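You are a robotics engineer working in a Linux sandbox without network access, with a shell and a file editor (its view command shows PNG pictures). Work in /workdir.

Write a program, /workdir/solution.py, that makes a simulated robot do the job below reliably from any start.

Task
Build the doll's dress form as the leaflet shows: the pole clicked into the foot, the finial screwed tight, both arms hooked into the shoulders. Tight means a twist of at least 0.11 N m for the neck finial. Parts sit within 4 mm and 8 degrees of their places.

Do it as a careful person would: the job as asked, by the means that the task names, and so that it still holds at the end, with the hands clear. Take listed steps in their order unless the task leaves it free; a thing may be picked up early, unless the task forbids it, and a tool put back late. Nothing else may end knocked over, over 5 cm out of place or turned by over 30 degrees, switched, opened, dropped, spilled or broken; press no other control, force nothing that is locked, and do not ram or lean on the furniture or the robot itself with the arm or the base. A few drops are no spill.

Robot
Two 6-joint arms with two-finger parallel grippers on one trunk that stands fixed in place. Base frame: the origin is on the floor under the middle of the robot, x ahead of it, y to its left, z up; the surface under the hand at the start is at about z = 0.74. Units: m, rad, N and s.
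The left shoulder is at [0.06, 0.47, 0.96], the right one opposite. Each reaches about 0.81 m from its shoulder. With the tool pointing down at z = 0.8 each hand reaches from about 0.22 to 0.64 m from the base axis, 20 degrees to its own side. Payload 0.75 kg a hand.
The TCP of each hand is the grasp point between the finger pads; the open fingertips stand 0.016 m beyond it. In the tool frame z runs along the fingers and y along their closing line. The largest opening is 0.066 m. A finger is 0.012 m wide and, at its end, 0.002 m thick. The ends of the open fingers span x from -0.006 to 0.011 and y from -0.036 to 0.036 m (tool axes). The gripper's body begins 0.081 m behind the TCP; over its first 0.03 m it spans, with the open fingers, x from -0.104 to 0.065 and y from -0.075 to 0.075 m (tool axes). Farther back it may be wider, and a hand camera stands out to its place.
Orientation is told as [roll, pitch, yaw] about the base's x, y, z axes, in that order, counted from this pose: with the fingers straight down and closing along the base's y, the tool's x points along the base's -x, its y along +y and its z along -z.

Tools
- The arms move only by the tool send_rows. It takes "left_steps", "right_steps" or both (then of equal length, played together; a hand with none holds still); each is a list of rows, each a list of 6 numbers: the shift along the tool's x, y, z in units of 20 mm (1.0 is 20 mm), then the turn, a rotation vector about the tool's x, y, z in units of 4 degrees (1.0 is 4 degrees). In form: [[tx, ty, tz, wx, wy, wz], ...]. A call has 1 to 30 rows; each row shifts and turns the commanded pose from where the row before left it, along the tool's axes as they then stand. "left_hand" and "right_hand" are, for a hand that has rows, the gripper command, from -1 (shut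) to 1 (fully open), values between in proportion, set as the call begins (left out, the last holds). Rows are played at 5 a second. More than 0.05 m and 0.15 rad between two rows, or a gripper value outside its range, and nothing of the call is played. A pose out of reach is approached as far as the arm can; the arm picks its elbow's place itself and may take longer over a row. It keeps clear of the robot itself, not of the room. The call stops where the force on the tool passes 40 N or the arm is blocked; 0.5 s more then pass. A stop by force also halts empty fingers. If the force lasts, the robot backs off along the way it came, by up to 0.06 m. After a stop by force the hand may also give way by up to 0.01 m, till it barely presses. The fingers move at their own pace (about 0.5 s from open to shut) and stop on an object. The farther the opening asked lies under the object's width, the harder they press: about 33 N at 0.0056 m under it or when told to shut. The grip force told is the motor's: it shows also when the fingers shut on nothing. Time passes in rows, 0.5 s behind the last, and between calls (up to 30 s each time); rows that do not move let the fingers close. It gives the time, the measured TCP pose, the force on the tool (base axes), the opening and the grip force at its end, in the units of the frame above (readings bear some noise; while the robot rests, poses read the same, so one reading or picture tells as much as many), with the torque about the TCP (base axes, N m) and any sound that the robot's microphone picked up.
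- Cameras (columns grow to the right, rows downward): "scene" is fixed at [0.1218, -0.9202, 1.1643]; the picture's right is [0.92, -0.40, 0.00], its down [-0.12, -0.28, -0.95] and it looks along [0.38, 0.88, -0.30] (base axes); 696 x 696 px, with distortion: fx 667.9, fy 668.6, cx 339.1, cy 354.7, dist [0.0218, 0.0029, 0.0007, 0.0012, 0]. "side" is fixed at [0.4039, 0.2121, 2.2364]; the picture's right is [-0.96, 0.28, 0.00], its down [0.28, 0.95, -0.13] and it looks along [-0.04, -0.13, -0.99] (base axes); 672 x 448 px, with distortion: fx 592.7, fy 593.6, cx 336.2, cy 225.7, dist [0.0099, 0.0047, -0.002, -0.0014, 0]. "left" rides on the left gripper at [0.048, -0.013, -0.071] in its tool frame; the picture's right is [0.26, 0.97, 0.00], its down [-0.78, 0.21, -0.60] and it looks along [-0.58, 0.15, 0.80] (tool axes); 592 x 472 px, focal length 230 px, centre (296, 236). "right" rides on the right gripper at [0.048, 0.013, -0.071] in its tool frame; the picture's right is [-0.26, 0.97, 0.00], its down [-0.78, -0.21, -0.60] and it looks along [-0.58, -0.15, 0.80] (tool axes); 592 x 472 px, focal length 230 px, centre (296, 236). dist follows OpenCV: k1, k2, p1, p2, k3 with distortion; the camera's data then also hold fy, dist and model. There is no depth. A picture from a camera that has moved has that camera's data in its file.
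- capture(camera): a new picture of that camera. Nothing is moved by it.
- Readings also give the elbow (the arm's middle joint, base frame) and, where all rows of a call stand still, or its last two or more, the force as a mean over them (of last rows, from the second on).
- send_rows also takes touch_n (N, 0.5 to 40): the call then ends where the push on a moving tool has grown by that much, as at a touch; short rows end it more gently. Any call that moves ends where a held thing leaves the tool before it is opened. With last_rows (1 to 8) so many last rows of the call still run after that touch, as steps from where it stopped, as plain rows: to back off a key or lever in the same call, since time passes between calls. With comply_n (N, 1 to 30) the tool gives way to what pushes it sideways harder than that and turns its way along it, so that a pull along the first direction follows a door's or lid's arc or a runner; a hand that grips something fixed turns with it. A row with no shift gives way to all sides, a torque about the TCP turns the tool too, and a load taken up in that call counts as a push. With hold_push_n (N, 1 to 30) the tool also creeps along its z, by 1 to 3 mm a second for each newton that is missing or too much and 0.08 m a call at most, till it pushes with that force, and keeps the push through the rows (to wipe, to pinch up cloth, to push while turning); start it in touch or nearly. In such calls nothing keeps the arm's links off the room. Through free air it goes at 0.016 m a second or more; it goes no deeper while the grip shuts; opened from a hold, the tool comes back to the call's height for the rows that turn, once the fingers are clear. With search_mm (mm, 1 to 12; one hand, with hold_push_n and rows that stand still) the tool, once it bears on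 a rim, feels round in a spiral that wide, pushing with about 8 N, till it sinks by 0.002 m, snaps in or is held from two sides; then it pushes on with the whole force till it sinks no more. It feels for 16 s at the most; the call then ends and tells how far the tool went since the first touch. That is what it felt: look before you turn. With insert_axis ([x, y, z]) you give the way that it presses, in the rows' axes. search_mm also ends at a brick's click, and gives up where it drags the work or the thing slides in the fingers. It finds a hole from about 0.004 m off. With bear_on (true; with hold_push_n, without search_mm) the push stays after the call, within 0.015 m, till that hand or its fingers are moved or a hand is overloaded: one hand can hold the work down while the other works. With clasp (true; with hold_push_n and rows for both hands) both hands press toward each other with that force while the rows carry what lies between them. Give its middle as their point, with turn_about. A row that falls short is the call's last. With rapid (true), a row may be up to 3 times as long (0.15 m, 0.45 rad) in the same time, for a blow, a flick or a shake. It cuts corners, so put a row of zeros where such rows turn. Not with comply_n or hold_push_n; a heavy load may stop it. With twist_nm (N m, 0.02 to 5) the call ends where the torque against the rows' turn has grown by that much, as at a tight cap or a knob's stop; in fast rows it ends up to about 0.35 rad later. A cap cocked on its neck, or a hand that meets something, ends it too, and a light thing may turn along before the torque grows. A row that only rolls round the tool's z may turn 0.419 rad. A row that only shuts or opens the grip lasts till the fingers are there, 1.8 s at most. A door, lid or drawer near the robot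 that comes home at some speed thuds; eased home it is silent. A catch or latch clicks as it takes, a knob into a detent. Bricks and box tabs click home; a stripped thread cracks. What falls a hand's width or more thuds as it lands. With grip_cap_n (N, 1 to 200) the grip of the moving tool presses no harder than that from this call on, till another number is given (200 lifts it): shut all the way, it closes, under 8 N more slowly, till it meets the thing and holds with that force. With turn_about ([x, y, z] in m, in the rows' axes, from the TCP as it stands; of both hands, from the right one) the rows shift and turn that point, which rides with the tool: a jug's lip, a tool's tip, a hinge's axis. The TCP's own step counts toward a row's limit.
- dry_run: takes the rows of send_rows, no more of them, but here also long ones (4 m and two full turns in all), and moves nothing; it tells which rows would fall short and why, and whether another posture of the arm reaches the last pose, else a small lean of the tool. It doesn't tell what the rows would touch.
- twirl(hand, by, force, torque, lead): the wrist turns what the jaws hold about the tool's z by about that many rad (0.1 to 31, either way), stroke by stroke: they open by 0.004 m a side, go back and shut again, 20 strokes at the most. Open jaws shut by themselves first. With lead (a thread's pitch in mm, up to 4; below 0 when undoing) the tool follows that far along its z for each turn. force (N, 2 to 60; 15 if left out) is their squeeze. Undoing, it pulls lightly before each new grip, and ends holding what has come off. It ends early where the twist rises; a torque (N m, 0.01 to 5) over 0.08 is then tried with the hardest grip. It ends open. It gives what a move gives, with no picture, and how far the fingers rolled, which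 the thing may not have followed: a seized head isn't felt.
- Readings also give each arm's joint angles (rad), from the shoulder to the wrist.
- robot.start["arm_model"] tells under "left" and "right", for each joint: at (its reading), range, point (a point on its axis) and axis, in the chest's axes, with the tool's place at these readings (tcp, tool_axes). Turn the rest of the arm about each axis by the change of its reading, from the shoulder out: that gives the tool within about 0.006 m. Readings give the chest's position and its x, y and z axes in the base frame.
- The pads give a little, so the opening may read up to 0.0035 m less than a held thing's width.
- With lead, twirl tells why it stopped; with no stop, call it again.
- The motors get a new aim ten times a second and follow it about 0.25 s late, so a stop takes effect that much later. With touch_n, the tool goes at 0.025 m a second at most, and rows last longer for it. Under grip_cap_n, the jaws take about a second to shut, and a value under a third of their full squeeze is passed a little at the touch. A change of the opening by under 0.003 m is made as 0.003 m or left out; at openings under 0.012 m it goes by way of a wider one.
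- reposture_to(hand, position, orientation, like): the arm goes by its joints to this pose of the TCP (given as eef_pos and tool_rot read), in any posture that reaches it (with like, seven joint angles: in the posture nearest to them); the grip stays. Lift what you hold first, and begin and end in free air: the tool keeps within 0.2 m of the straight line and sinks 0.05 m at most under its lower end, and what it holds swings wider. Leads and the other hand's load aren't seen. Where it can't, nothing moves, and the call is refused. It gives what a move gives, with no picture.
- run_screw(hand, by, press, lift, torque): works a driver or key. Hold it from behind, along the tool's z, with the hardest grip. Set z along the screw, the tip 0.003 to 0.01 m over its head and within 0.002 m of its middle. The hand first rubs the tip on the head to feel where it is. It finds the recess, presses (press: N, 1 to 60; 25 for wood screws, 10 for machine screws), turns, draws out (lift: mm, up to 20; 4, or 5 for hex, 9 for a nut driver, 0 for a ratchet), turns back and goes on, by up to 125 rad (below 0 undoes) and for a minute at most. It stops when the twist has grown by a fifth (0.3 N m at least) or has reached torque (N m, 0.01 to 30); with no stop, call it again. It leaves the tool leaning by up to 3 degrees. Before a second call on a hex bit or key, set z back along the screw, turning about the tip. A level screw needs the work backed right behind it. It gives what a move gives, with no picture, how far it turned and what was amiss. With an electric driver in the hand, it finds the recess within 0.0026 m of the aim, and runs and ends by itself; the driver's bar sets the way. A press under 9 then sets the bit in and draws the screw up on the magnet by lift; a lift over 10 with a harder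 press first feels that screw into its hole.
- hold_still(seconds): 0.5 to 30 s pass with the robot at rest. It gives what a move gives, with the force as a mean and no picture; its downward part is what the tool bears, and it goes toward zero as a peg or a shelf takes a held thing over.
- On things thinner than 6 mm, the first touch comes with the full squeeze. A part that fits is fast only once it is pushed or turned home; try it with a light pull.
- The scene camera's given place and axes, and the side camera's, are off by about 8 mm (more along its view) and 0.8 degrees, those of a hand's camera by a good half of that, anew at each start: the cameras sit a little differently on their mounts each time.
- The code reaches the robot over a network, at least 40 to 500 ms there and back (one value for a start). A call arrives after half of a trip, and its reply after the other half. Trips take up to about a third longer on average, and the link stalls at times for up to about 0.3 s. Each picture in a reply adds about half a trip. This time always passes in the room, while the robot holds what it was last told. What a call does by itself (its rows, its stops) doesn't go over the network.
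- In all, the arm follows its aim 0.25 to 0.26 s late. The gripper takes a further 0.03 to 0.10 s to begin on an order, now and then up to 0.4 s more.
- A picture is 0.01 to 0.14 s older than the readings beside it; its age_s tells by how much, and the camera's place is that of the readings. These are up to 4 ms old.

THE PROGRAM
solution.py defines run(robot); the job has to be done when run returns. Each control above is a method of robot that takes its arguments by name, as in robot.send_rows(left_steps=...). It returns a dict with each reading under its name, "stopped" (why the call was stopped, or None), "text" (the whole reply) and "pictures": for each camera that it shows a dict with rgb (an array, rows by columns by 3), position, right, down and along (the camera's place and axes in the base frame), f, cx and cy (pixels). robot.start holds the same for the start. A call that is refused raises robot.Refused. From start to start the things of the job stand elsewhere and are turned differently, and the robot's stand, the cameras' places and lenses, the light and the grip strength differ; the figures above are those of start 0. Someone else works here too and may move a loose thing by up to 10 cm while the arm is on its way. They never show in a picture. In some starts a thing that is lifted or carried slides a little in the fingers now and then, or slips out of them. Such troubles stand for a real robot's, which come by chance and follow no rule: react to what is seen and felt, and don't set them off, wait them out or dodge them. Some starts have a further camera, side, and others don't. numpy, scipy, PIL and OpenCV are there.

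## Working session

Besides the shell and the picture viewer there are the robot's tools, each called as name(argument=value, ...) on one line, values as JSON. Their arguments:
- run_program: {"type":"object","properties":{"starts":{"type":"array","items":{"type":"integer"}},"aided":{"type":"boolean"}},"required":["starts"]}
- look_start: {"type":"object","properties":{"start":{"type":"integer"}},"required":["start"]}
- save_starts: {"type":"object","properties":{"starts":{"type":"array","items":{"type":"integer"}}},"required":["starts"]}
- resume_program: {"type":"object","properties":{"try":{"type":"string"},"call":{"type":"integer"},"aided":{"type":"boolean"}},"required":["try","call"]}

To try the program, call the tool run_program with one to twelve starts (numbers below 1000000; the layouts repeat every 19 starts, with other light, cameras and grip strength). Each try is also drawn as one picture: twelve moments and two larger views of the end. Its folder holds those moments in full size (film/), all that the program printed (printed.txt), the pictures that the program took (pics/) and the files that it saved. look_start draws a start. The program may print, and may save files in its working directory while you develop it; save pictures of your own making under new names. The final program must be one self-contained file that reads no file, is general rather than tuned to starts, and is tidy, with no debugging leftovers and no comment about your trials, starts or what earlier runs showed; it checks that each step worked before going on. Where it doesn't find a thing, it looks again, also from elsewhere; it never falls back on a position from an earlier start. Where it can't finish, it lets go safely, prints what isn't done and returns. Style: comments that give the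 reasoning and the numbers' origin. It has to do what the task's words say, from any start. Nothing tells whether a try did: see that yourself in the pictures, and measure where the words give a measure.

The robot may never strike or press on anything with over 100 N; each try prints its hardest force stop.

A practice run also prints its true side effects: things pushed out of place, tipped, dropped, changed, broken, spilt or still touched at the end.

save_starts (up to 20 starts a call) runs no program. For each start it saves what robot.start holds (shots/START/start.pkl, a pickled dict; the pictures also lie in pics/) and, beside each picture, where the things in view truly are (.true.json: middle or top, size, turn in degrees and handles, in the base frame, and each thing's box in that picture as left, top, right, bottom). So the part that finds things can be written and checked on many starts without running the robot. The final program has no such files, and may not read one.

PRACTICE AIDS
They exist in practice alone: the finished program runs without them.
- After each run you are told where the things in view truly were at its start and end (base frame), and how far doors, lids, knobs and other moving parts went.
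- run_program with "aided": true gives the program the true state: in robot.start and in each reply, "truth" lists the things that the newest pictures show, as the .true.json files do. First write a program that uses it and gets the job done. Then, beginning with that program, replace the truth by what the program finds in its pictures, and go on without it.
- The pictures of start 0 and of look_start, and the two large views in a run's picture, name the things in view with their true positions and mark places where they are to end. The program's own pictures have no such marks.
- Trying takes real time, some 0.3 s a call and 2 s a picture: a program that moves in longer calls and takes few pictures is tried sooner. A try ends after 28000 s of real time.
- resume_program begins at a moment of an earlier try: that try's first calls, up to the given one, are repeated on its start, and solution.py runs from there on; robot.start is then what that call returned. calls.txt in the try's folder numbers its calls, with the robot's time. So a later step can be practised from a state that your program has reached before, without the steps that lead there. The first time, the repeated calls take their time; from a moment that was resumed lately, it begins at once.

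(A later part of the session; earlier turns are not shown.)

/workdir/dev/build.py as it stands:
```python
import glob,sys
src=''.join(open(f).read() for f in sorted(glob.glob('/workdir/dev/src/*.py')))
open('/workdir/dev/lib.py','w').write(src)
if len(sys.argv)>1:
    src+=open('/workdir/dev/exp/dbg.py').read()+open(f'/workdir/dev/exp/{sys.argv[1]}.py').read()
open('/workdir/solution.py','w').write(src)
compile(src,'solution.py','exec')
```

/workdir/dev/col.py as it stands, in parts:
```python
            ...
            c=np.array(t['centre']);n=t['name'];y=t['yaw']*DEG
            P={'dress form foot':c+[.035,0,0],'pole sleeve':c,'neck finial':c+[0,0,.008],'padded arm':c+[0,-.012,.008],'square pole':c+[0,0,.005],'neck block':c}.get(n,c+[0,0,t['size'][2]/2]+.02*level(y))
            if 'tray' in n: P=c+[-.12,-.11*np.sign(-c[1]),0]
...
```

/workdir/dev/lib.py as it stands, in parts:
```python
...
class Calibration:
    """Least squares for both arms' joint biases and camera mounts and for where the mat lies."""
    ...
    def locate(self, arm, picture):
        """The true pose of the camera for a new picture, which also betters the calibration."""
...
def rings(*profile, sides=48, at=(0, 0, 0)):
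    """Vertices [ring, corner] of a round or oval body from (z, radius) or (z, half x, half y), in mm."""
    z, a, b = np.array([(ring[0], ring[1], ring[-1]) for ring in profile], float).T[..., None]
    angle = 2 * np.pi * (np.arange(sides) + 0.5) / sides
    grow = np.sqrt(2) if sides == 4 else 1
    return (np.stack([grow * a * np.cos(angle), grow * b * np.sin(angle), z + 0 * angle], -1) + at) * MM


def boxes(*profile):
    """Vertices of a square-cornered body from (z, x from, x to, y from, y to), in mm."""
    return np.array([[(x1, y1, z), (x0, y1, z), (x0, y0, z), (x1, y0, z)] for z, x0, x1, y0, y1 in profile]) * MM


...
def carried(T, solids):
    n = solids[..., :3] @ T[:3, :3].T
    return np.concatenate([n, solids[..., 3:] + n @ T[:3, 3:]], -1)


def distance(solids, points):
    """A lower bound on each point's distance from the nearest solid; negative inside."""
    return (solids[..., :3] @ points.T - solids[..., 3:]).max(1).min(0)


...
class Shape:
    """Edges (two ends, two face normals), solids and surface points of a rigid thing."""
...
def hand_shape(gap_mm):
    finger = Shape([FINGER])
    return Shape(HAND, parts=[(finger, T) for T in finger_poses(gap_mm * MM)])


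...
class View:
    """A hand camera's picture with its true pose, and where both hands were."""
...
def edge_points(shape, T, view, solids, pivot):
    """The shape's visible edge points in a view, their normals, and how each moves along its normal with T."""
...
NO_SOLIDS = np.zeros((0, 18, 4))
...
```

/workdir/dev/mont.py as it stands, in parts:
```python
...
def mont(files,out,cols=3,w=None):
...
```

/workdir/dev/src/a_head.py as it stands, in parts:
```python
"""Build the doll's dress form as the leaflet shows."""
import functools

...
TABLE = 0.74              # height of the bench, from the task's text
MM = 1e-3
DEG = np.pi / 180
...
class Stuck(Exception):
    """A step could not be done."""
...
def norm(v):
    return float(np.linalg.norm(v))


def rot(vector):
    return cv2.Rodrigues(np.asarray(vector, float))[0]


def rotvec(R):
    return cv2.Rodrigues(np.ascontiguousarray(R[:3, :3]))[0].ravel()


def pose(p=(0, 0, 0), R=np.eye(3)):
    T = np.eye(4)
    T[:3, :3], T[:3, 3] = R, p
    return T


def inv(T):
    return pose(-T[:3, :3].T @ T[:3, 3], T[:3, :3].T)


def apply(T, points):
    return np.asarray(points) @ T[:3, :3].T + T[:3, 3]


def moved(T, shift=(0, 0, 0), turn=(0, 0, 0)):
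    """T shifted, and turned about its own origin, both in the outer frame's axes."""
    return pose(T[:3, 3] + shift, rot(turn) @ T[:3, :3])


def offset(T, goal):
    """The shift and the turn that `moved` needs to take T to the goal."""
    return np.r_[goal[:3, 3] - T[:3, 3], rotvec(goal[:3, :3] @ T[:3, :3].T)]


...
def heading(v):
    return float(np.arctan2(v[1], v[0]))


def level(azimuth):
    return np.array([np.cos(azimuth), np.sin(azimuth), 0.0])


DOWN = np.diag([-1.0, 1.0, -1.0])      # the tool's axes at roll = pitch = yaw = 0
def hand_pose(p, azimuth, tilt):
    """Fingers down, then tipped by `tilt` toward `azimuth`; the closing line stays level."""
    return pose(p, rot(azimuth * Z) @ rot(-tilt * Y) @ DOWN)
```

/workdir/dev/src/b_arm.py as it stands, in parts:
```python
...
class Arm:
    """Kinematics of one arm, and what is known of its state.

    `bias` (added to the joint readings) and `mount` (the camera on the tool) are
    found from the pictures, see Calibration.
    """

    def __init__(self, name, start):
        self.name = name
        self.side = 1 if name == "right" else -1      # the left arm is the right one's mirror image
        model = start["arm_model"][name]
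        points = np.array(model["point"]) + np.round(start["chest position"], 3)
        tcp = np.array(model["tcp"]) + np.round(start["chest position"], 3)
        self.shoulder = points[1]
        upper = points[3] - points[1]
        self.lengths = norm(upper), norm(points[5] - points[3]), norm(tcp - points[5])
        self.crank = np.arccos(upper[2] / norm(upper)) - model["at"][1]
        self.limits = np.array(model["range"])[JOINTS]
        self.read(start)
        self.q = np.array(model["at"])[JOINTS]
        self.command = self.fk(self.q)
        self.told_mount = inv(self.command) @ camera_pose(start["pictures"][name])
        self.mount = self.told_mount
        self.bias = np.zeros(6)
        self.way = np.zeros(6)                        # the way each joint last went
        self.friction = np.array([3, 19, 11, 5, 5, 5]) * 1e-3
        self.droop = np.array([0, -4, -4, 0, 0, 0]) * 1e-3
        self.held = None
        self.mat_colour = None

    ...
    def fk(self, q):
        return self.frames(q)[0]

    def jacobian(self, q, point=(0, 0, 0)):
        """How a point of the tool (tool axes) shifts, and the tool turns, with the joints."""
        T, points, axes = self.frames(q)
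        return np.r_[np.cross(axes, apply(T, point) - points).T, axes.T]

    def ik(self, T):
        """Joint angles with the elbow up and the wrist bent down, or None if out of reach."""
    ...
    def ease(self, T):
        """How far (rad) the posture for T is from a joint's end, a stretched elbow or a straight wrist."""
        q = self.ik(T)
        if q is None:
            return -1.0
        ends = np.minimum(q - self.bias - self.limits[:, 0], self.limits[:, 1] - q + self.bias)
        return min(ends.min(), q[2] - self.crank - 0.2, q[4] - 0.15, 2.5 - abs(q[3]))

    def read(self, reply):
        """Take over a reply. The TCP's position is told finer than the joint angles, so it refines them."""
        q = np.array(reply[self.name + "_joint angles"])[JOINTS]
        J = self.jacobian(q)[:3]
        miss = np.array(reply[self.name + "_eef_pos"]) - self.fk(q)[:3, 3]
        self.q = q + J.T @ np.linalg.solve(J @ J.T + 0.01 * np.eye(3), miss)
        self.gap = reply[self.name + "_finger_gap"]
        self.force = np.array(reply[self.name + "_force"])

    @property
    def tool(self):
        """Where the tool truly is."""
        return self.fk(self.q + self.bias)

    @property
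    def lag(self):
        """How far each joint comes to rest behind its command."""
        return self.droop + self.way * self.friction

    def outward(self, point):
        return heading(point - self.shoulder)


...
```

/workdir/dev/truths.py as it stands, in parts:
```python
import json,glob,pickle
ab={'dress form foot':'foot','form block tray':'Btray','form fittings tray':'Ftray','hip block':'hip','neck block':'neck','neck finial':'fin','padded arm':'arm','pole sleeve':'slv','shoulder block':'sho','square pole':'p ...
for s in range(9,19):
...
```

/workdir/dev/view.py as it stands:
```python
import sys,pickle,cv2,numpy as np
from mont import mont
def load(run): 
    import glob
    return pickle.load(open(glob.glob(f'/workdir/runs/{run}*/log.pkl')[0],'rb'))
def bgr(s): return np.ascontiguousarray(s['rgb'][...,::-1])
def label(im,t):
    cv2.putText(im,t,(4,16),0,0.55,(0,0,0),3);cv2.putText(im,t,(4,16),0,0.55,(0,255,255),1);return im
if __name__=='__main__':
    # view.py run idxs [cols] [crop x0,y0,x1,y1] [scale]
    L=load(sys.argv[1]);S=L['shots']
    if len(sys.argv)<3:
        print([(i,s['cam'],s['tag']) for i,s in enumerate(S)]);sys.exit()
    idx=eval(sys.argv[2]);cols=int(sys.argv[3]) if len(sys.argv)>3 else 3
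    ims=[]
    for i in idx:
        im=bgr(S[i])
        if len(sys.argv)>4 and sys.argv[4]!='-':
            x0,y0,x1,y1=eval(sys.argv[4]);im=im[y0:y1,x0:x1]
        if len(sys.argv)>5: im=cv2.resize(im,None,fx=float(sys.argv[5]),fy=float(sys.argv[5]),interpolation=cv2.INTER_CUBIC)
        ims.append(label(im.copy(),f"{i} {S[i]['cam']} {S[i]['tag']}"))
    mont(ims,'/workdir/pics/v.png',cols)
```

View /workdir/pics/v.png

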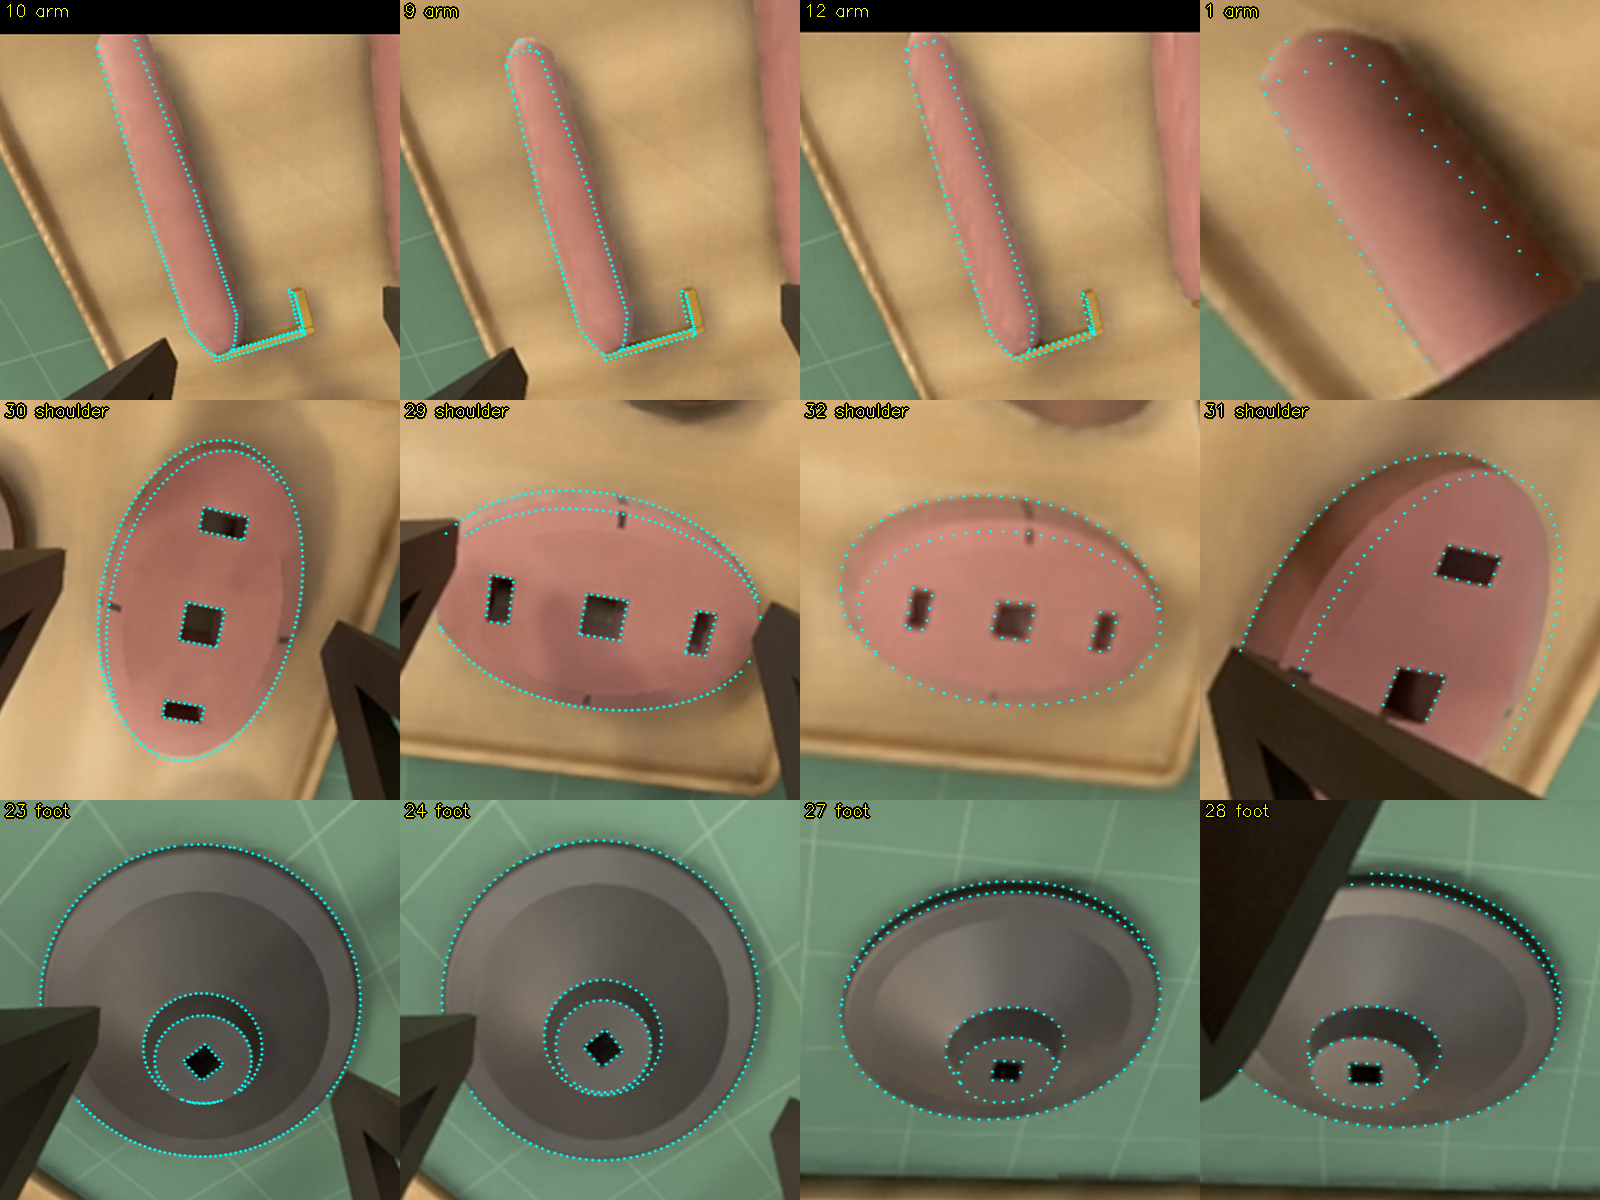

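```bash
cd /workdir/dev; cat > src/e_parts.py <<'E'


# ---------------------------------------------------------------------------
# The kit. Sizes (mm) were measured in close pictures. Each part's z runs up the finished
# form from the middle of its underside, and its x along its longer width.

def square(z, x=0, half=(5.2, 5.2)):
    return rings((z, *half), sides=4, at=(x, 0, 0))


class Part:
    def __init__(self, name, colour, shape, period, grip_height):
        self.name, self.colour, self.shape = name, colour, shape
        self.period = period * DEG                       # the turn after which it looks the same
        self.grip_height = grip_height * MM
        self.height = shape.points[:, 2].max()
        self.pose = None                                 # where it lies, or its pose in the hand that holds it


def kit():
    def block(name, colour, period, grip_height, *profile, slots=()):
        top = profile[-1][0]
        holes = [square(top)] + [square(top, x, (2.75, 5.75)) for x in slots]
        return Part(name, colour, Shape([rings(*profile)], holes), period, grip_height)

    ball = [(22.3 - 10.7 * np.cos(a), 10.7 * np.sin(a)) for a in np.linspace(0.5, 3.05, 9)]
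    pole = Shape([rings((0, 3.6), (3.5, 5), (240, 5), (244, 3.2), sides=4), rings((19, 11.8), (23, 11.8)),
                  rings((244, 2.8), (257.5, 2.8), sides=16)])
    arm = Shape([rings((0, 2.5), (2.5, 6), (7, 7.8), (50, 10), (97, 11.5), (106, 10), (112, 5), sides=32),
                 boxes((112, -4, 37.5, -5, 5), (115, -4, 37.5, -5, 5)),
                 boxes((99, 33.5, 37.5, -5, 5), (112, 33.5, 37.5, -5, 5))])
    return [block("foot", "iron", 90, 22, (0, 61.8), (6.9, 61.8), (10.6, 50), (20, 21.9), (27.8, 17.1)),
            Part("pole", "chrome", pole, 90, 120),
            block("sleeve", "brown", 90, 36, (0, 11.9), (3.8, 14.2), (46.2, 14.2), (50, 11.9)),
            block("hip", "pink", 180, 25, (0, 42.8, 24.2), (18.3, 45.8, 28.8), (27.5, 43.9, 27.9), (46, 36.9, 23.3)),
            block("lower disc", "brown", 180, 4, (0, 36.4, 22.9), (8.4, 36.4, 22.9)),
            block("waist", "pink", 180, 18, (0, 36, 22.7), (28, 36, 22.7)),
            block("upper disc", "brown", 180, 4, (0, 36.4, 22.9), (8.4, 36.4, 22.9)),
            block("chest", "pink", 180, 27, (0, 37.2, 23.3), (31, 46.3, 29.3), (36, 46, 29.1)),
            block("shoulder", "pink", 180, 10, (0, 46.2, 29), (8, 46.4, 29.3), (20, 42.2, 25.2), slots=(-26, 26)),
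            block("neck", "pink", 90, 12, (0, 19), (24, 16)),
            Part("finial", "brown", Shape([rings((0, 16), (8.6, 16), (13.7, 6)), rings(*ball, sides=16)]), 360, 22),
            Part("first arm", "pink", arm, 360, 55),
            Part("second arm", "pink", arm, 360, 55)]
E
cat > src/g_move.py <<'E'


# ---------------------------------------------------------------------------
# Moving the hands

OPEN = 0.066
RIM = TABLE + 0.012       # the trays' rims


def line(arm, start, goal, pace):
    """Joint angles along a straight way, or None if it leaves the arm's reach."""
    step = offset(start, goal)
    n = int(max(norm(step[:3]) / pace, norm(step[3:]) / (4 * pace))) + 1
    path = [arm.ik(moved(start, k * step[:3], k * step[3:])) for k in np.arange(1, n + 1) / n]
    return None if any(q is None for q in path) else path


def arc(arm, start, goal, pace):
    """Joint angles straight from one posture to another, easing off and in."""
    a, b = arm.ik(start), arm.ik(goal)
    n = int(1.3 * max(norm(goal[:3, 3] - start[:3, 3]) / pace, np.abs(b - a).max() / (4 * pace))) + 1
    t = np.arange(1, n + 1) / n
    return list(a + np.outer(t - np.sin(2 * np.pi * t) / (4 * np.pi), b - a))


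def backed(T, distance):
    return moved(T, -distance * T[:3, 2])


class Body:
    """Both arms, moved in terms of where their tools truly are."""

    def __init__(self, robot):
        self.robot = robot
        self.left, self.right = self.arms = [Arm(name, robot.start) for name in ("left", "right")]
        self.calibration = Calibration(self.arms)
        self.reply = robot.start

    def other(self, arm):
        return self.left if arm is self.right else self.right

    def hear(self, reply):
        self.reply = reply
        for arm in self.arms:
            arm.read(reply)

    def look(self, arm):
        picture = self.robot.capture(camera=arm.name)["pictures"][arm.name]
        return View(picture, self.calibration.locate(arm, picture), arm, self.arms)

    def send(self, arm, commands, gap=None, **options):
        """Lead the commanded pose through `commands`. False if the robot stopped on the way."""
        rows, poses, T = [], [], arm.command
        for goal in commands:
            step = offset(T, goal)
            n = int(max(norm(step[:3]) / 0.048, norm(step[3:]) / 0.145)) + 1      # a row's limits
            for _ in range(n):
                rows.append((np.r_[step[:3] @ T[:3, :3] / 0.02, step[3:] @ T[:3, :3] / (4 * DEG)] / n).tolist())
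                T = moved(T, step[:3] / n, step[3:] / n)
                poses.append(T)
        if gap is not None:
            options[arm.name + "_hand"] = float(np.clip(2 * gap / OPEN - 1, -1, 1))
        for i in range(0, len(rows), 30):
            self.hear(self.robot.send_rows(**{arm.name + "_steps": rows[i:i + 30]}, **options))
            arm.command = poses[:i + 30][-1]
            if self.reply["stopped"]:
                self.regain(arm)
                return False
        return True

    def regain(self, arm):
        """Rows count from the commanded pose, which a stop leaves unknown; name it anew."""
        arm.command = arm.fk(arm.q + arm.droop)
        M = arm.command[:3, :3] @ DOWN
        angles = [np.arctan2(M[2, 1], M[2, 2]), -np.arcsin(M[2, 0]), np.arctan2(M[1, 0], M[0, 0])]
        try:
            self.hear(self.robot.reposture_to(hand=arm.name, position=arm.command[:3, 3].tolist(),
                                              orientation=[float(a) for a in angles],
                                              like=np.insert(arm.q, 2, 0).tolist()))
        except self.robot.Refused as refusal:
            print("regain refused", refusal)

    def follow(self, arm, path, free=True, **options):
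        """Take the joints along `path`, each one's command leading by its friction."""
        commands, way, mark = [], np.zeros(6), arm.q + arm.bias
        for q in path:
            going = np.abs(q - mark) > 1e-3
            way, mark = np.where(going, np.sign(q - mark), way), np.where(going, q, mark)
            commands.append(arm.fk(q - arm.bias + arm.droop + way * arm.friction))
        # Shoulder and elbow would creep on under their lead, so it is taken off once they are there.
        rest = arm.fk(path[-1] - arm.bias + arm.droop + way * arm.friction * (1, 0.3, 0.3, 1, 1, 1))
        done = self.send(arm, commands + [commands[-1]] * 2 + [rest], **options)
        if done and free:
            short = np.clip(path[-1] - arm.bias - arm.q, -0.012, 0.012) * np.abs(way)
            arm.droop += 0.6 * short
            arm.friction = np.clip(arm.friction + 0.15 * way * short, 0.3 * arm.FRICTION, 2.5 * arm.FRICTION)
        return done

    def glide(self, arm, goal, pace=0.02, **options):
        path = line(arm, arm.tool, goal, pace)
        if path is None:
            raise Stuck("a pose is out of reach")
        return self.follow(arm, path, **options)

    def trim(self, arm, goal, point=np.zeros(3), across=0.5 * MM, up=2 * MM, turn=0.6 * DEG, tries=4):
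        """Bring a point of the tool to its place at `goal` within these tolerances."""
        for left in range(tries, -1, -1):
            miss = offset(arm.tool @ pose(point), goal @ pose(point))
            if norm(miss[:2]) < across and abs(miss[2]) < up and norm(miss[3:]) < turn:
                return True
            if left:
                # The shoulder sticks most and does little but lift, so it stays out while the height will do.
                used = [0, 2, 3, 4, 5] if abs(miss[2]) < 0.7 * up and left > 1 else list(range(6))
                weight = 1 / np.r_[across, across, 2 * up, [turn] * 3]
                q = arm.q + arm.bias
                q[used] += np.linalg.lstsq(arm.jacobian(q, point)[:, used] * weight[:, None], miss * weight)[0]
                self.follow(arm, [q])
        return False

    def grip(self, arm, gap, force=200):
        self.send(arm, [arm.command] * (3 if force == 200 else 7), gap, grip_cap_n=force)
E
python3 - <<'E'
s=open('/workdir/dev/src/b_arm.py').read()
s=s.replace('''        self.way = np.zeros(6)                        # the way each joint last went
        self.friction = np.array([3, 19, 11, 5, 5, 5]) * 1e-3
''','''        self.friction = self.FRICTION.copy()          # both are learnt from where moves end
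''')
s=s.replace('''    @property
    def lag(self):
        """How far each joint comes to rest behind its command."""
        return self.droop + self.way * self.friction

''','')
s=s.replace('''    def __init__(self, name, start):''','''    FRICTION = np.array([2.5, 19, 9, 3, 4, 3]) * 1e-3    # how far (rad) a joint comes to rest behind its command

    def __init__(self, name, start):''')
open('/workdir/dev/src/b_arm.py','w').write(s)
E
cat > src/h_room.py <<'E'


# ---------------------------------------------------------------------------
# The bench: what lies where, and ways through it

class Bench(Body):
    def __init__(self, robot):
        super().__init__(robot)
        self.parts = kit()
        self.foot, self.pole, *self.blocks, self.finial = self.parts[:-2]
        self.doll_arms = self.parts[-2:]
        self.built = {self.foot: np.eye(4)}              # the form so far, in the foot's frame
        self.leaflet = np.zeros((0, 3))

    def home(self, arm):
        return hand_pose((0.33, -0.3 * arm.side, 0.98), 25 * DEG * arm.side, 15 * DEG)

    def form(self):
        return Shape(parts=[(part.shape, T) for part, T in self.built.items()])

    def place_of(self, part):
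        if part in self.built:
            return None if self.foot.pose is None else self.foot.pose @ self.built[part]
        return next((arm.tool @ part.pose for arm in self.arms if arm.held is part), part.pose)

    def things(self, but=()):
        return [(part, T) for part in self.parts if part not in but and (T := self.place_of(part)) is not None]

    def solids(self, but=()):
        return np.concatenate([NO_SOLIDS] + [carried(T, part.shape.solids) for part, T in self.things(but)])

    def obstacles(self, arm, but=(), other_hand=True):
        """Points on all that this hand must keep off."""
        other = self.other(arm)
        points = [apply(T, part.shape.points) for part, T in self.things([arm.held, *but])] + [self.leaflet]
        if other_hand:
            points.append(apply(other.tool, hand_shape(round(other.gap / MM)).points))
        return np.concatenate(points)

    def clearance(self, poses, points, gap, load=None, floor=RIM):
        """The least room that a hand, with a `load` (shape, pose in the tool), has at these poses."""
        shape = hand_shape(round(gap / MM))
        if load:
            shape = Shape(parts=[(shape, np.eye(4)), load])
        room = 0.1
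        for T in poses:
            own, near = apply(T, shape.points), apply(inv(T), points)
            near = near[((near > shape.points.min(0) - room) & (near < shape.points.max(0) + room)).all(1)]
            room = min(room, own[:, 2].min() - floor, np.maximum(own[:, 0] - 0.18, own[:, 2] - 0.84).min(),
                       distance(shape.solids, near).min() if len(near) else room)
        return room

    def travel(self, arm, goal, gap=None, but=(), pace=0.04):
        """Go to a pose through free air, by way of poses above and behind its ends if need be."""
        start, points = arm.tool, self.obstacles(arm, but)
        load = arm.held and (arm.held.shape, arm.held.pose)

        def room(poses):
            return self.clearance(poses, points, max(arm.gap, gap or 0), load)

        def ways_out(T):
            return [[]] + [[via] for via in (moved(T, 0.06 * Z), backed(T, 0.07), backed(moved(T, 0.07 * Z), 0.08),
                                             moved(T, 0.08 * level(arm.outward(T[:3, 3]) + np.pi)))
                           if arm.ease(via) > 0 and room([via]) > 0.015]

        if arm.ik(goal) is None:
            raise Stuck("a pose is out of reach")
        need, best = min(0.02, 0.8 * room([start]), 0.8 * room([goal])), (-np.inf, None)
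        routes = [[start] + a + middle + b + [goal] for middle in ([], [self.home(arm)])
                  for a in ways_out(start) for b in ways_out(goal)]
        for route in sorted(routes, key=len):
            legs = list(zip(route, route[1:]))
            least = room([arm.fk(q) for leg in legs for q in arc(arm, *leg, 0.025)])
            best = max(best, (least, legs), key=lambda b: b[0])
            if least >= need:
                break
        if best[0] < min(need, 0.003):
            raise Stuck("no free way for the %s hand" % arm.name)
        return self.follow(arm, [q for leg in best[1] for q in arc(arm, *leg, pace)], gap=gap)

    def aimed(self, arm, target, azimuth, elevation, reach):
        """The pose from which the camera sees `target` clear above the fingertips."""
        T = hand_pose((0, 0, 0), azimuth, 75 * DEG - elevation)
        sight = level(azimuth) * np.cos(elevation) - Z * np.sin(elevation)
        return moved(T, target - reach * sight - (T @ arm.mount)[:3, 3])

    def watch(self, arm, target, elevation, azimuth=None, reach=0.16, busy=(), but=()):
        """Bring this hand's camera to bear on a point, out of the way of the other hand at the poses `busy`."""
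        points = np.concatenate([self.obstacles(arm, but, not busy)] + [apply(T, hand_shape(66).points) for T in busy])
        azimuth = arm.outward(target) if azimuth is None else azimuth
        options = sorted(itertools.product((0, -20, 20, -40, 40, -60, 60), (0, 15, -15, 30), (0, 2, 4, 7, 11)),
                         key=lambda o: abs(o[0]) / 10 + abs(o[1]) / 5 + o[2])
        for turn, rise, further in options:
            T = self.aimed(arm, target, azimuth + turn * DEG, elevation + rise * DEG, reach + further * 0.01)
            if arm.ease(T) > 0.1 and self.clearance([T], points, OPEN) > 0.025:
                if norm(offset(arm.tool, T) * [1, 1, 1, .2, .2, .2]) > 0.015 or arm.gap < 0.06:
                    self.travel(arm, T, OPEN)
                return
        raise Stuck("no place to look from")
E
sed -i 's/^import functools$/import functools\nimport itertools/' src/a_head.py
cat > exp/dbg.py <<'E'


# ---- dev only
import pickle,os,sys,time,traceback,copy
np.set_printoptions(precision=1,suppress=True,linewidth=200)
class Tap:
    def __init__(s,robot): s.r=robot;s.start=robot.start;s.Refused=robot.Refused;s.n=0;s.calls=[];s.truth=robot.start.get('truth');s.t=0;s.tag='';s.pic=None;s.moves=[];s.shots=[];s.fits=[]
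    def __getattr__(s,k):
        if k.startswith('_'): raise AttributeError(k)
        def f(**a):
            s.n+=1;r=getattr(s.r,k)(**a)
            if r.get('truth'): s.truth=r['truth']
            if k=='capture': s.pic=r['pictures'][a['camera']]
            s.t=r.get('time_s',s.t)
            if r.get('stopped'): print('  [%d] STOPPED'%s.n,r['stopped'])
            for l in r.get('text','').split('\n'):
                if not l.startswith(('left_','right_','chest','time_s')) and l.strip() and k not in('capture','dry_run'): print('  [%d]'%s.n,l[:300])
            s.calls.append((k,a,{x:y for x,y in r.items() if x not in('pictures','truth')}));return r
        return f
TAP=None
_follow,_look,_fit=Body.follow,Body.look,fit
def follow(s,arm,path,**k):
    q0=arm.q.copy();d,f=arm.droop.copy(),arm.friction.copy();ok=_follow(s,arm,path,**k)
    TAP.moves.append(dict(n=TAP.n,arm=arm.name,q0=q0,q=arm.q.copy(),goal=path[-1]-arm.bias,droop=d,friction=f,force=arm.force,k=k,rows=len(path),gap=arm.gap,tag=TAP.tag,e=offset(arm.fk(path[-1]),arm.tool)));return ok
def look(s,arm):
    n=len(s.calibration.sights);v=_look(s,arm);v.i=len(TAP.shots)
    TAP.shots.append(dict(TAP.pic,cam=arm.name,tag=TAP.tag,T=v.camera,grid=len(s.calibration.sights)>n,q={a.name:a.q.copy() for a in s.arms},tool={a.name:a.tool for a in s.arms},gap={a.name:a.gap for a in s.arms},mount=arm.mount,truth=TAP.truth,n=TAP.n));return v
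def fit(shape,T,views,spread,pivot=np.zeros(3),held_by=None,solids=NO_SOLIDS,**k):
    out=_fit(shape,T,views,spread,pivot,held_by,solids,**k)
    if not QUIET: TAP.fits.append(dict(n=TAP.n,tag=TAP.tag,support=out[1],step=offset(T,out[0]),T=out[0],T0=T,spread=spread,pivot=pivot,held=held_by and held_by.name,shape=getattr(shape,'name','form'),views=[(getattr(v,'i',-1),edge_points(shape,v.tools[held_by]@out[0] if held_by else out[0],v,solids,pivot)[0].astype(np.float32)) for v in views]))
    return out
QUIET=False
Body.follow,Body.look=follow,look
def scene(tag='',cam='scene'):
    TAP.capture(camera=cam);TAP.shots.append(dict(TAP.pic,cam=cam,tag=tag,truth=TAP.truth,n=TAP.n))
def save(s):
    pickle.dump(dict(moves=TAP.moves,shots=TAP.shots,fits=TAP.fits,start=TAP.start,calls=TAP.calls,x=s.calibration.x,arms={a.name:dict(bias=a.bias,mount=a.mount) for a in s.arms}),open('log.pkl','wb'))
class _P(pickle.Pickler):
    def persistent_id(s,o):
        if isinstance(o,type) and o.__name__ in('Arm','Part','Shape','Calibration','View'): return o.__name__
        if o is TAP: return 'TAP'
    def reducer_override(s,o):
        if type(o).__name__ in('Arm','Part','Shape','Calibration','View'):
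            import copyreg
            return copyreg._reconstructor,(type(o),object,None),o.__dict__
        return NotImplemented
class _U(pickle.Unpickler):
    def persistent_load(s,k): return TAP if k=='TAP' else globals()[k]
def keep(s,name,**extra):
    d=dict(s.__dict__);d['reply']={k:v for k,v in s.reply.items() if k not in('pictures','truth')}
    with open(f'ck_{name}.pkl','wb') as f: _P(f).dump((d,extra,{k:v for k,v in TAP.start.items() if k!='pictures'},TAP.n,TAP.truth))
    print('CHECKPOINT',name,'call',TAP.n,'t=%.0f'%TAP.t)
def begin(robot,cls,path=None):
    global TAP
    TAP=Tap(robot)
    if path is None: b=cls(TAP);extra={}
    else:
        import glob
        d,extra,TAP.start,TAP.n,TAP.truth=_U(open(glob.glob('/workdir/runs/%s*/ck_%s.pkl'%path)[0],'rb')).load()
        b=cls.__new__(cls);b.__dict__.update(d)
        for p,new in zip(b.parts,kit()): new.pose=p.pose;p.__dict__.update(new.__dict__)
    for p in b.parts: p.shape.name=p.name
    return b,extra
NAMES={'foot':'dress form foot','pole':'square pole','sleeve':'pole sleeve','hip':'hip block','lower disc':'waist disc','upper disc':'waist disc','waist':'waist block','chest':'chest block','shoulder':'shoulder block','neck':'neck block','finial':'neck finial','first arm':'padded arm','second arm':'padded arm'}
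def things(truth=None):
    truth=truth or TAP.truth;d={}
    for x in (truth['things'] if isinstance(truth,dict) else truth): d.setdefault(x['name'],[]).append(x)
    return d
def tr(name): return ' '.join('%s y%.0f t%.0f'%(x['centre'],x['yaw'],x['tilt']) for x in things().get(NAMES[name],[]))
def from_truth(b,only=None):
    D=things()
    for p in b.parts:
        if only and p not in only: continue
        x=D[NAMES[p.name]][-1 if p.name in('upper disc','second arm') else 0];c=np.array(x['centre'])
        if p.name=='pole': p.pose=pose(c-[.129,0,0],rot([0,np.pi/2,0]))
        elif 'arm' in p.name: p.pose=pose(c+[-.0575,-.0125,-.001],rot([0,88*DEG,0])@rot(np.pi/2*Z))
        else: p.pose=pose(c-[0,0,x['size'][2]/2],rot(x['yaw']*DEG*Z))
def err(arm,T): return np.round(offset(T,arm.tool)*1e3,1)
def show(T): return '%s r%s'%((T[:3,3]*1e3).round(1),(rotvec(T)/DEG).round(1))
E
cat > exp/e3.py <<'E'
FLAT=np.array([3*MM,3*MM,1e-6,1e-6,1e-6,3*DEG])
def run(robot):
    b,_=begin(robot,Bench);L,R=b.arms;foot,pole=b.foot,b.pole
    try:
        from_truth(b)
        for a in b.arms: b.calibration.locate(a,robot.start['pictures'][a.name])
        for a,s in((R,-1),(L,1)):
            for x,y,z,az,t in[(.40,.2,.90,-40,-15),(.42,.25,.88,-70,20),(.45,.38,.9,20,-20),(.36,.4,.88,0,30),(.33,.3,.97,-20,0)]:
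                T=hand_pose((x,y*s,z),az*s*DEG,t*DEG);b.travel(a,T);b.look(a);print(a.name,err(a,T))
        TAP.tag='foot'
        b.watch(L,foot.pose[:3,3],70*DEG,reach=.17);v=b.look(L);foot.pose,s=fit(foot.shape,foot.pose,[v],FLAT);print('foot',show(foot.pose),s,tr('foot'))
        F=foot.pose[:3,3];G=hand_pose(F+[0,0,.020+.0165],-55*DEG,8*DEG)
        b.travel(L,moved(G,.04*Z),.055);b.glide(L,G,.01);print(b.trim(L,G,up=1.2*MM),err(L,G));b.grip(L,0,12);print('gap',L.gap,err(L,G))
        d=np.array([.34,.09,0])-F*[1,1,0];G2=moved(L.tool,d)
        b.glide(L,G2,.012,free=False);print('dragged',err(L,G2),L.force,L.gap);b.grip(L,.06);foot.pose=moved(foot.pose,d);b.glide(L,moved(L.tool,.06*Z))
        b.watch(L,foot.pose[:3,3],75*DEG,reach=.14);v=b.look(L);foot.pose,s=fit(foot.shape,foot.pose,[v],FLAT*[3,3,1,1,1,4]);print('foot',show(foot.pose),s,tr('foot'))
        b.travel(L,b.home(L));keep(b,'foot')
        TAP.tag='pole'
        G=pole.pose@pose(pole.grip_height*Z);G=hand_pose(G[:3,3],0,-12*DEG);G=backed(G,.008)
        b.travel(R,moved(G,.06*Z),.035);v=b.look(R);pole.pose,s=fit(pole.shape,pole.pose,[v],[1*MM,2*MM,2*MM,.01,.003,.01],.129*Z);print('pole',show(pole.pose),s)
        G=backed(hand_pose(apply(pole.pose,.12*Z),heading(pole.pose[:3,2]),-12*DEG),.008)
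        b.glide(R,G,.015);print(b.trim(R,G,across=1*MM),err(R,G));b.grip(R,0);print('gap',R.gap)
        pole.pose=inv(R.tool)@pole.pose;R.held=pole
        b.glide(R,moved(R.tool,.06*Z));HELD=np.array([1.5*MM,1*MM,2*MM,1*DEG,3*DEG,1*DEG])
        v=b.look(R);p0=pole.pose;pole.pose,s=fit(pole.shape,pole.pose,[v],HELD,.12*Z,R);print('held',offset(p0,pole.pose)*1e3,s)
        def over(z): return foot.pose@pose((foot.height+z)*Z,rot(np.pi*Z))@inv(pole.pose)
        print('ease',R.ease(over(.01)),R.ik(over(.01)))
        b.travel(R,over(.03));b.watch(L,apply(foot.pose,.04*Z),30*DEG,busy=[over(.03),over(-.02)])
        for z in(.012,.004):
            b.glide(R,over(z),.008);tip=pole.pose[:3,3];print(b.trim(R,over(z),tip),err(R,over(z)))
            vs=[b.look(L),b.look(R)];p0=pole.pose;pole.pose,s=fit(pole.shape,pole.pose,vs,HELD,.12*Z,R,b.solids([pole]));print('held',offset(p0,pole.pose)*1e3,s,'rel',show(inv(foot.pose)@R.tool@pole.pose),tr('pole'))
        print(b.trim(R,over(.003),pole.pose[:3,3]));keep(b,'over')
        for z in(-.005,-.012,-.019):
            b.glide(R,over(z),.004,free=False);print(z,err(R,over(z)),R.force,'rel',show(inv(foot.pose)@R.tool@pole.pose))
        b.look(L);print(tr('pole'),tr('foot'))
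        b.grip(R,.03);b.built[pole]=pose((foot.height-.019)*Z);R.held=None;b.glide(R,backed(R.tool,.06));b.look(L);print(tr('pole'),tr('foot'));scene()
        b.travel(R,b.home(R));keep(b,'stood')
    except Exception: traceback.print_exc(file=sys.stdout)
    save(b)
E
python3 build.py e3
cat > fv.py <<'E'
# fv.py RUN [fit idxs] cols size : overlay logged fits
from view import *
np.set_printoptions(precision=1,suppress=True,linewidth=200)
L=load(sys.argv[1]);F=L['fits'];S=L['shots']
if len(sys.argv)<3:
    for i,f in enumerate(F): print(i,f['n'],f['tag'],f['shape'],'%.2f'%f['support'],f['step']*1e3,[(a,len(b)) for a,b in f['views']])
    sys.exit()
size=int(sys.argv[4]) if len(sys.argv)>4 else 400;ims=[]
for i in eval(sys.argv[2]):
    for k,a in F[i]['views']:
        if k<0: continue
        r=a if len(a) else np.array([[0,0],[592,472.]]);c=(r.min(0)+r.max(0))/2;z=size/max(np.ptp(r,axis=0).max()*1.25,60)
        im=cv2.warpAffine((255*(bgr(S[k])/255.)**.8).astype(np.uint8),np.c_[np.eye(2)*z,size/2-z*c].astype(float),(size,size),flags=cv2.INTER_CUBIC)
        for p in (a-c)*z+size/2: cv2.circle(im,(int(p[0]*8),int(p[1]*8)),6,(255,255,0),-1,16,3)
        ims.append(label(im,'f%d s%d %s %s %.2f'%(i,k,S[k]['cam'][0],F[i]['shape'],F[i]['support'])))
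mont(ims,'/workdir/pics/v.png',int(sys.argv[3]) if len(sys.argv)>3 else 4)
E
```

```text
(no output)
```

run_program(starts=[0], aided=true)

```text
start 0: the program ran to its end; ended at 129 s after 67 calls; force stops 0; side effects: df pole is still touched; picture: runs/010_start0/film.png
truly, at the start (base frame, m): dress form foot middle [0.43, 0.06, 0.754], turned -90.0 degrees; pole sleeve middle [0.524, -0.291, 0.77], turned 80.0 degrees; hip block middle [0.3, 0.245, 0.768], turned -90.0 degrees; waist disc middle [0.3, 0.38, 0.749], turned -90.0 degrees; waist block middle [0.4, 0.245, 0.759], turned -90.0 degrees; waist disc middle [0.421, 0.375, 0.749], turned -115.0 degrees; chest block middle [0.5, 0.245, 0.763], turned -90.0 degrees; shoulder block middle [0.5, 0.38, 0.755], turned -90.0 degrees; neck block middle [0.5, -0.21, 0.757], turned -90.0 degrees; padded arm middle [0.365, -0.173, 0.753], turned -90.0 degrees; padded arm middle [0.365, -0.258, 0.753], turned -90.0 degrees; square pole middle [0.402, -0.09, 0.762], turned -90.0 degrees; neck finial middle [0.5, -0.15, 0.761], turned -90.0 degrees; form block tray middle [0.4, 0.31, 0.746], turned -90.0 degrees; form fittings tray middle [0.4, -0.19, 0.748], turned -90.0 degrees
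truly, at the end (base frame, m): dress form foot middle [0.43, 0.06, 0.754], turned -90.0 degrees; pole sleeve middle [0.524, -0.291, 0.77], turned 80.0 degrees; hip block middle [0.3, 0.245, 0.768], turned -90.0 degrees; waist disc middle [0.3, 0.38, 0.749], turned -90.0 degrees; waist block middle [0.4, 0.245, 0.759], turned -90.0 degrees; waist disc middle [0.421, 0.375, 0.749], turned -115.0 degrees; chest block middle [0.5, 0.245, 0.763], turned -90.0 degrees; shoulder block middle [0.5, 0.38, 0.755], turned -90.0 degrees; neck block middle [0.5, -0.21, 0.757], turned -90.0 degrees; padded arm middle [0.365, -0.173, 0.753], turned -90.0 degrees; padded arm middle [0.365, -0.258, 0.753], turned -90.0 degrees; square pole middle [0.327, 0.115, 0.868], turned 2.0 degrees; neck finial middle [0.5, -0.15, 0.761], turned -90.0 degrees; form block tray middle [0.4, 0.31, 0.746], turned -90.0 degrees; form fittings tray middle [0.4, -0.19, 0.748], turned -90.0 degrees; bobbin case middle [0.35, -0.57, 0.747], turned -90.0 degrees
s z of: [2.269, -3.665]
True [-0.1  0.6 -0.7 -0.7  0.2  1.3]
  [39] right joints allow a turn about the tool's z of: [2.269, -3.665]
gap 0.0092
  [40] right joints allow a turn about the tool's z of: [2.269, -3.665]
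held [-0.6 -0.   2.  12.1 -9.6  2.8] 0.918918918918919
ease 0.35688651451050424 [ 0.9  0.7  1.7  2.1  0.8 -2.5]
  [42] right joints allow a turn about the tool's z of: [5.411, -0.524]
  [43] right joints allow a turn about the tool's z of: [5.411, -0.524]
  [44] left joints allow a turn about the tool's z of: [0.698, -5.236]
  [45] right joints allow a turn about the tool's z of: [5.585, -0.524]
  [46] right joints allow a turn about the tool's z of: [5.585, -0.524]
  [47] right joints allow a turn about the tool's z of: [5.585, -0.524]
  [48] right joints allow a turn about the tool's z of: [5.585, -0.524]
  [49] right joints allow a turn about the tool's z of: [5.585, -0.524]
True [ 0.2  0.2  0.3  1.2  3.1 -0.9]
held [-0.2  0.8 -1.8  3.9  1.1  5.8] 0.8627450980392157 rel [ 0.4 -1.8 41.9] r[ -0.    0.8 179.7] [0.326, 0.092, 0.912] y1 t0
  [52] right joints allow a turn about the tool's z of: [5.585, -0.524]
True [ 0.1 -0.4 -0.2  0.1 -0.8  0.4]
held [ 0.1 -0.   0.1 10.4 -1.8  2.3] 0.8756906077348067 rel [-0.7 -0.6 32.7] r[  0.2   0.  179.5] [0.326, 0.093, 0.902] y2 t0
  [55] right joints allow a turn about the tool's z of: [5.585, -0.524]
  [56] right joints allow a turn about the tool's z of: [5.585, -0.524]
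  [57] right joints allow a turn about the tool's z of: [5.585, -0.524]
  [58] right joints allow a turn about the tool's z of: [5.585, -0.524]
False
CHECKPOINT over call 58 t=113
  [59] right joints allow a turn about the tool's z of: [5.585, -0.524]
-0.005 [ 1.5  0.8  2.2  3.5 -3.1 -4.1] [-1.1 -2.2  1.4] rel [-1.2  1.9 25. ] r[  0.3  -0.3 179.8]
  [60] right joints allow a turn about the tool's z of: [5.585, -0.524]
-0.012 [-0.1  0.2  0.2 -3.5 -2.7  2.5] [-4.3 -4.6  0.7] rel [ 0.3  0.2 15.9] r[   0.3    0.2 -179.9]
  [61] right joints allow a turn about the tool's z of: [5.585, -0.349]
-0.019 [ 0.1  0.4  1.6  0.7 -1.6  3. ] [-5.2 -4.9  2.3] rel [-0.5  0.3 10.4] r[  -0.1    0.1 -179.8]
[0.326, 0.094, 0.881] y2 t0 [0.43, 0.06, 0.754] y-90 t0
  [63] right joints allow a turn about the tool's z of: [5.585, -0.349]
  [64] right joints allow a turn about the tool's z of: [5.585, -0.349]
[0.327, 0.115, 0.868] y2 t9 [0.43, 0.06, 0.754] y-90 t0
  [67] right joints allow a turn about the tool's z of: [2.793, -3.142]
CHECKPOINT stood call 67 t=129
```

```bash
cd /workdir/dev; sed -i "s/if not l.startswith(('left_','right_','chest','time_s'))/if not l.startswith(('left_','right_','chest','time_s','left joints','right joints'))/" exp/dbg.py; grep -v 'joints allow' ../runs/010*/printed.txt | head -24 | cut -c1-250; python3 fv.py 010; python3 fv.py 010 "[0,1,3,4,5]" 4
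```

```text
right [-1.2  2.7 -0.4  7.4  5.  -6.3]
right [-1.1  1.2 -1.   3.5 -0.   1.5]
right [-0.5  0.1 -1.1  6.1  6.5  0.3]
right [  1.    1.9   3.3  12.4 -17.3   3.3]
right [-0.7 -2.   0.5 -4.5  1.2  3.9]
left [-1.1 -2.6 -0.2  0.6  2.5 -2.8]
left [  3.2   0.    0.1  -2.3 -14.4   3. ]
left [ -0.5   0.1  -0.6 -10.8   5.2   0.2]
left [ -0.1  -1.4   2.5  -7.7 -12.3  -3.6]
left [-1.7 -0.3 -0.7 -0.5  4.4 -3.1]
foot [430.7  61.3 740. ] r[ -0.    0.  -88.9] 0.9537366548042705 [0.43, 0.06, 0.754] y-90 t0
False [ 0.2 -0.5  1.6 -2.7 -0.4 -1.9]
gap 0.0427 [ 0.6 -1.3  5.1 -0.9 -3.7 -2.4]
dragged [ 1.4  2.6 -3.7  9.4 -1.   4.1] [ 1.7 -0.7 -3.6] 0.0
foot [327.1  91.5 740. ] r[ -0.    0.  -89.4] 0.07086614173228346 [0.43, 0.06, 0.754] y-90 t0
CHECKPOINT foot call 35 t=72
pole [273.6 -89.3 761.8] r[-0.  90.   0.1] 0.9690265486725663
True [-0.1  0.6 -0.7 -0.7  0.2  1.3]
gap 0.0092
held [-0.6 -0.   2.  12.1 -9.6  2.8] 0.918918918918919
ease 0.35688651451050424 [ 0.9  0.7  1.7  2.1  0.8 -2.5]
True [ 0.2  0.2  0.3  1.2  3.1 -0.9]
held [-0.2  0.8 -1.8  3.9  1.1  5.8] 0.8627450980392157 rel [ 0.4 -1.8 41.9] r[ -0.    0.8 179.7] [0.326, 0.092, 0.912] y1 t0
True [ 0.1 -0.4 -0.2  0.1 -0.8  0.4]
0 22 foot foot 0.95 [ 0.7  1.3 -0.   0.   0.  18.9] [(10, 281)]
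1 34 foot foot 0.07 [-12.9   1.5   0.   -0.   -0.   -9. ] [(11, 255)]
2 37 pole pole 0.97 [ 0.6  0.7 -0.2  1.2  0.   1.6] [(12, 227)]
3 41 pole pole 0.92 [-0.6 -0.   2.  12.1 -9.6  2.8] [(13, 148)]
4 51 pole pole 0.86 [-0.2  0.8 -1.8  3.9  1.1  5.8] [(14, 200), (15, 157)]
5 54 pole pole 0.88 [ 0.1 -0.   0.1 10.4 -1.8  2.3] [(16, 209), (17, 153)]
```

View /workdir/pics/v.png

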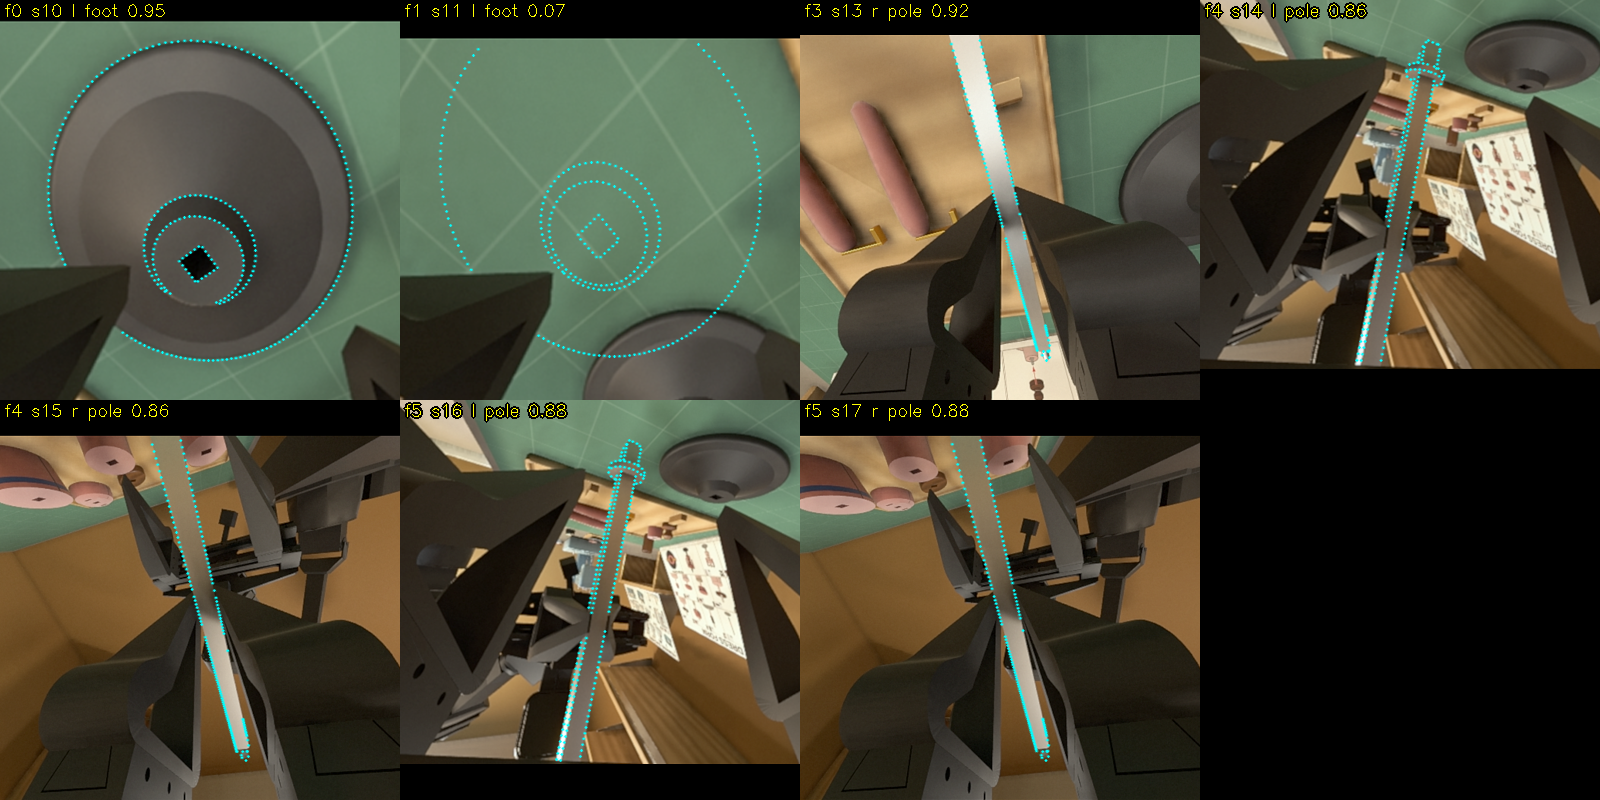

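```bash
cd /workdir/dev; python3 - <<'E'
s=open('exp/e3.py').read()
i=s.index("        F=foot.pose[:3,3];G=");j=s.index("        b.travel(L,b.home(L));keep")
s=s[:i]+s[j:]
i=s.index("        b.grip(R,.03);b.built");j=s.index("    except Exception")
s=s[:i]+"""        keep(b,'in')
        T0=R.tool
        for f in(8,16,24):
            b.send(R,[R.command]*8,hold_push_n=f,insert_axis=(R.command[:3,:3].T@-Z).tolist());print(f,err(R,T0),R.force,b.reply['right_torque']);b.look(L);print(tr('pole'),tr('foot'))
"""+s[j:]
open('exp/e3.py','w').write(s)
E
python3 build.py e3
```

```text
(no output)
```

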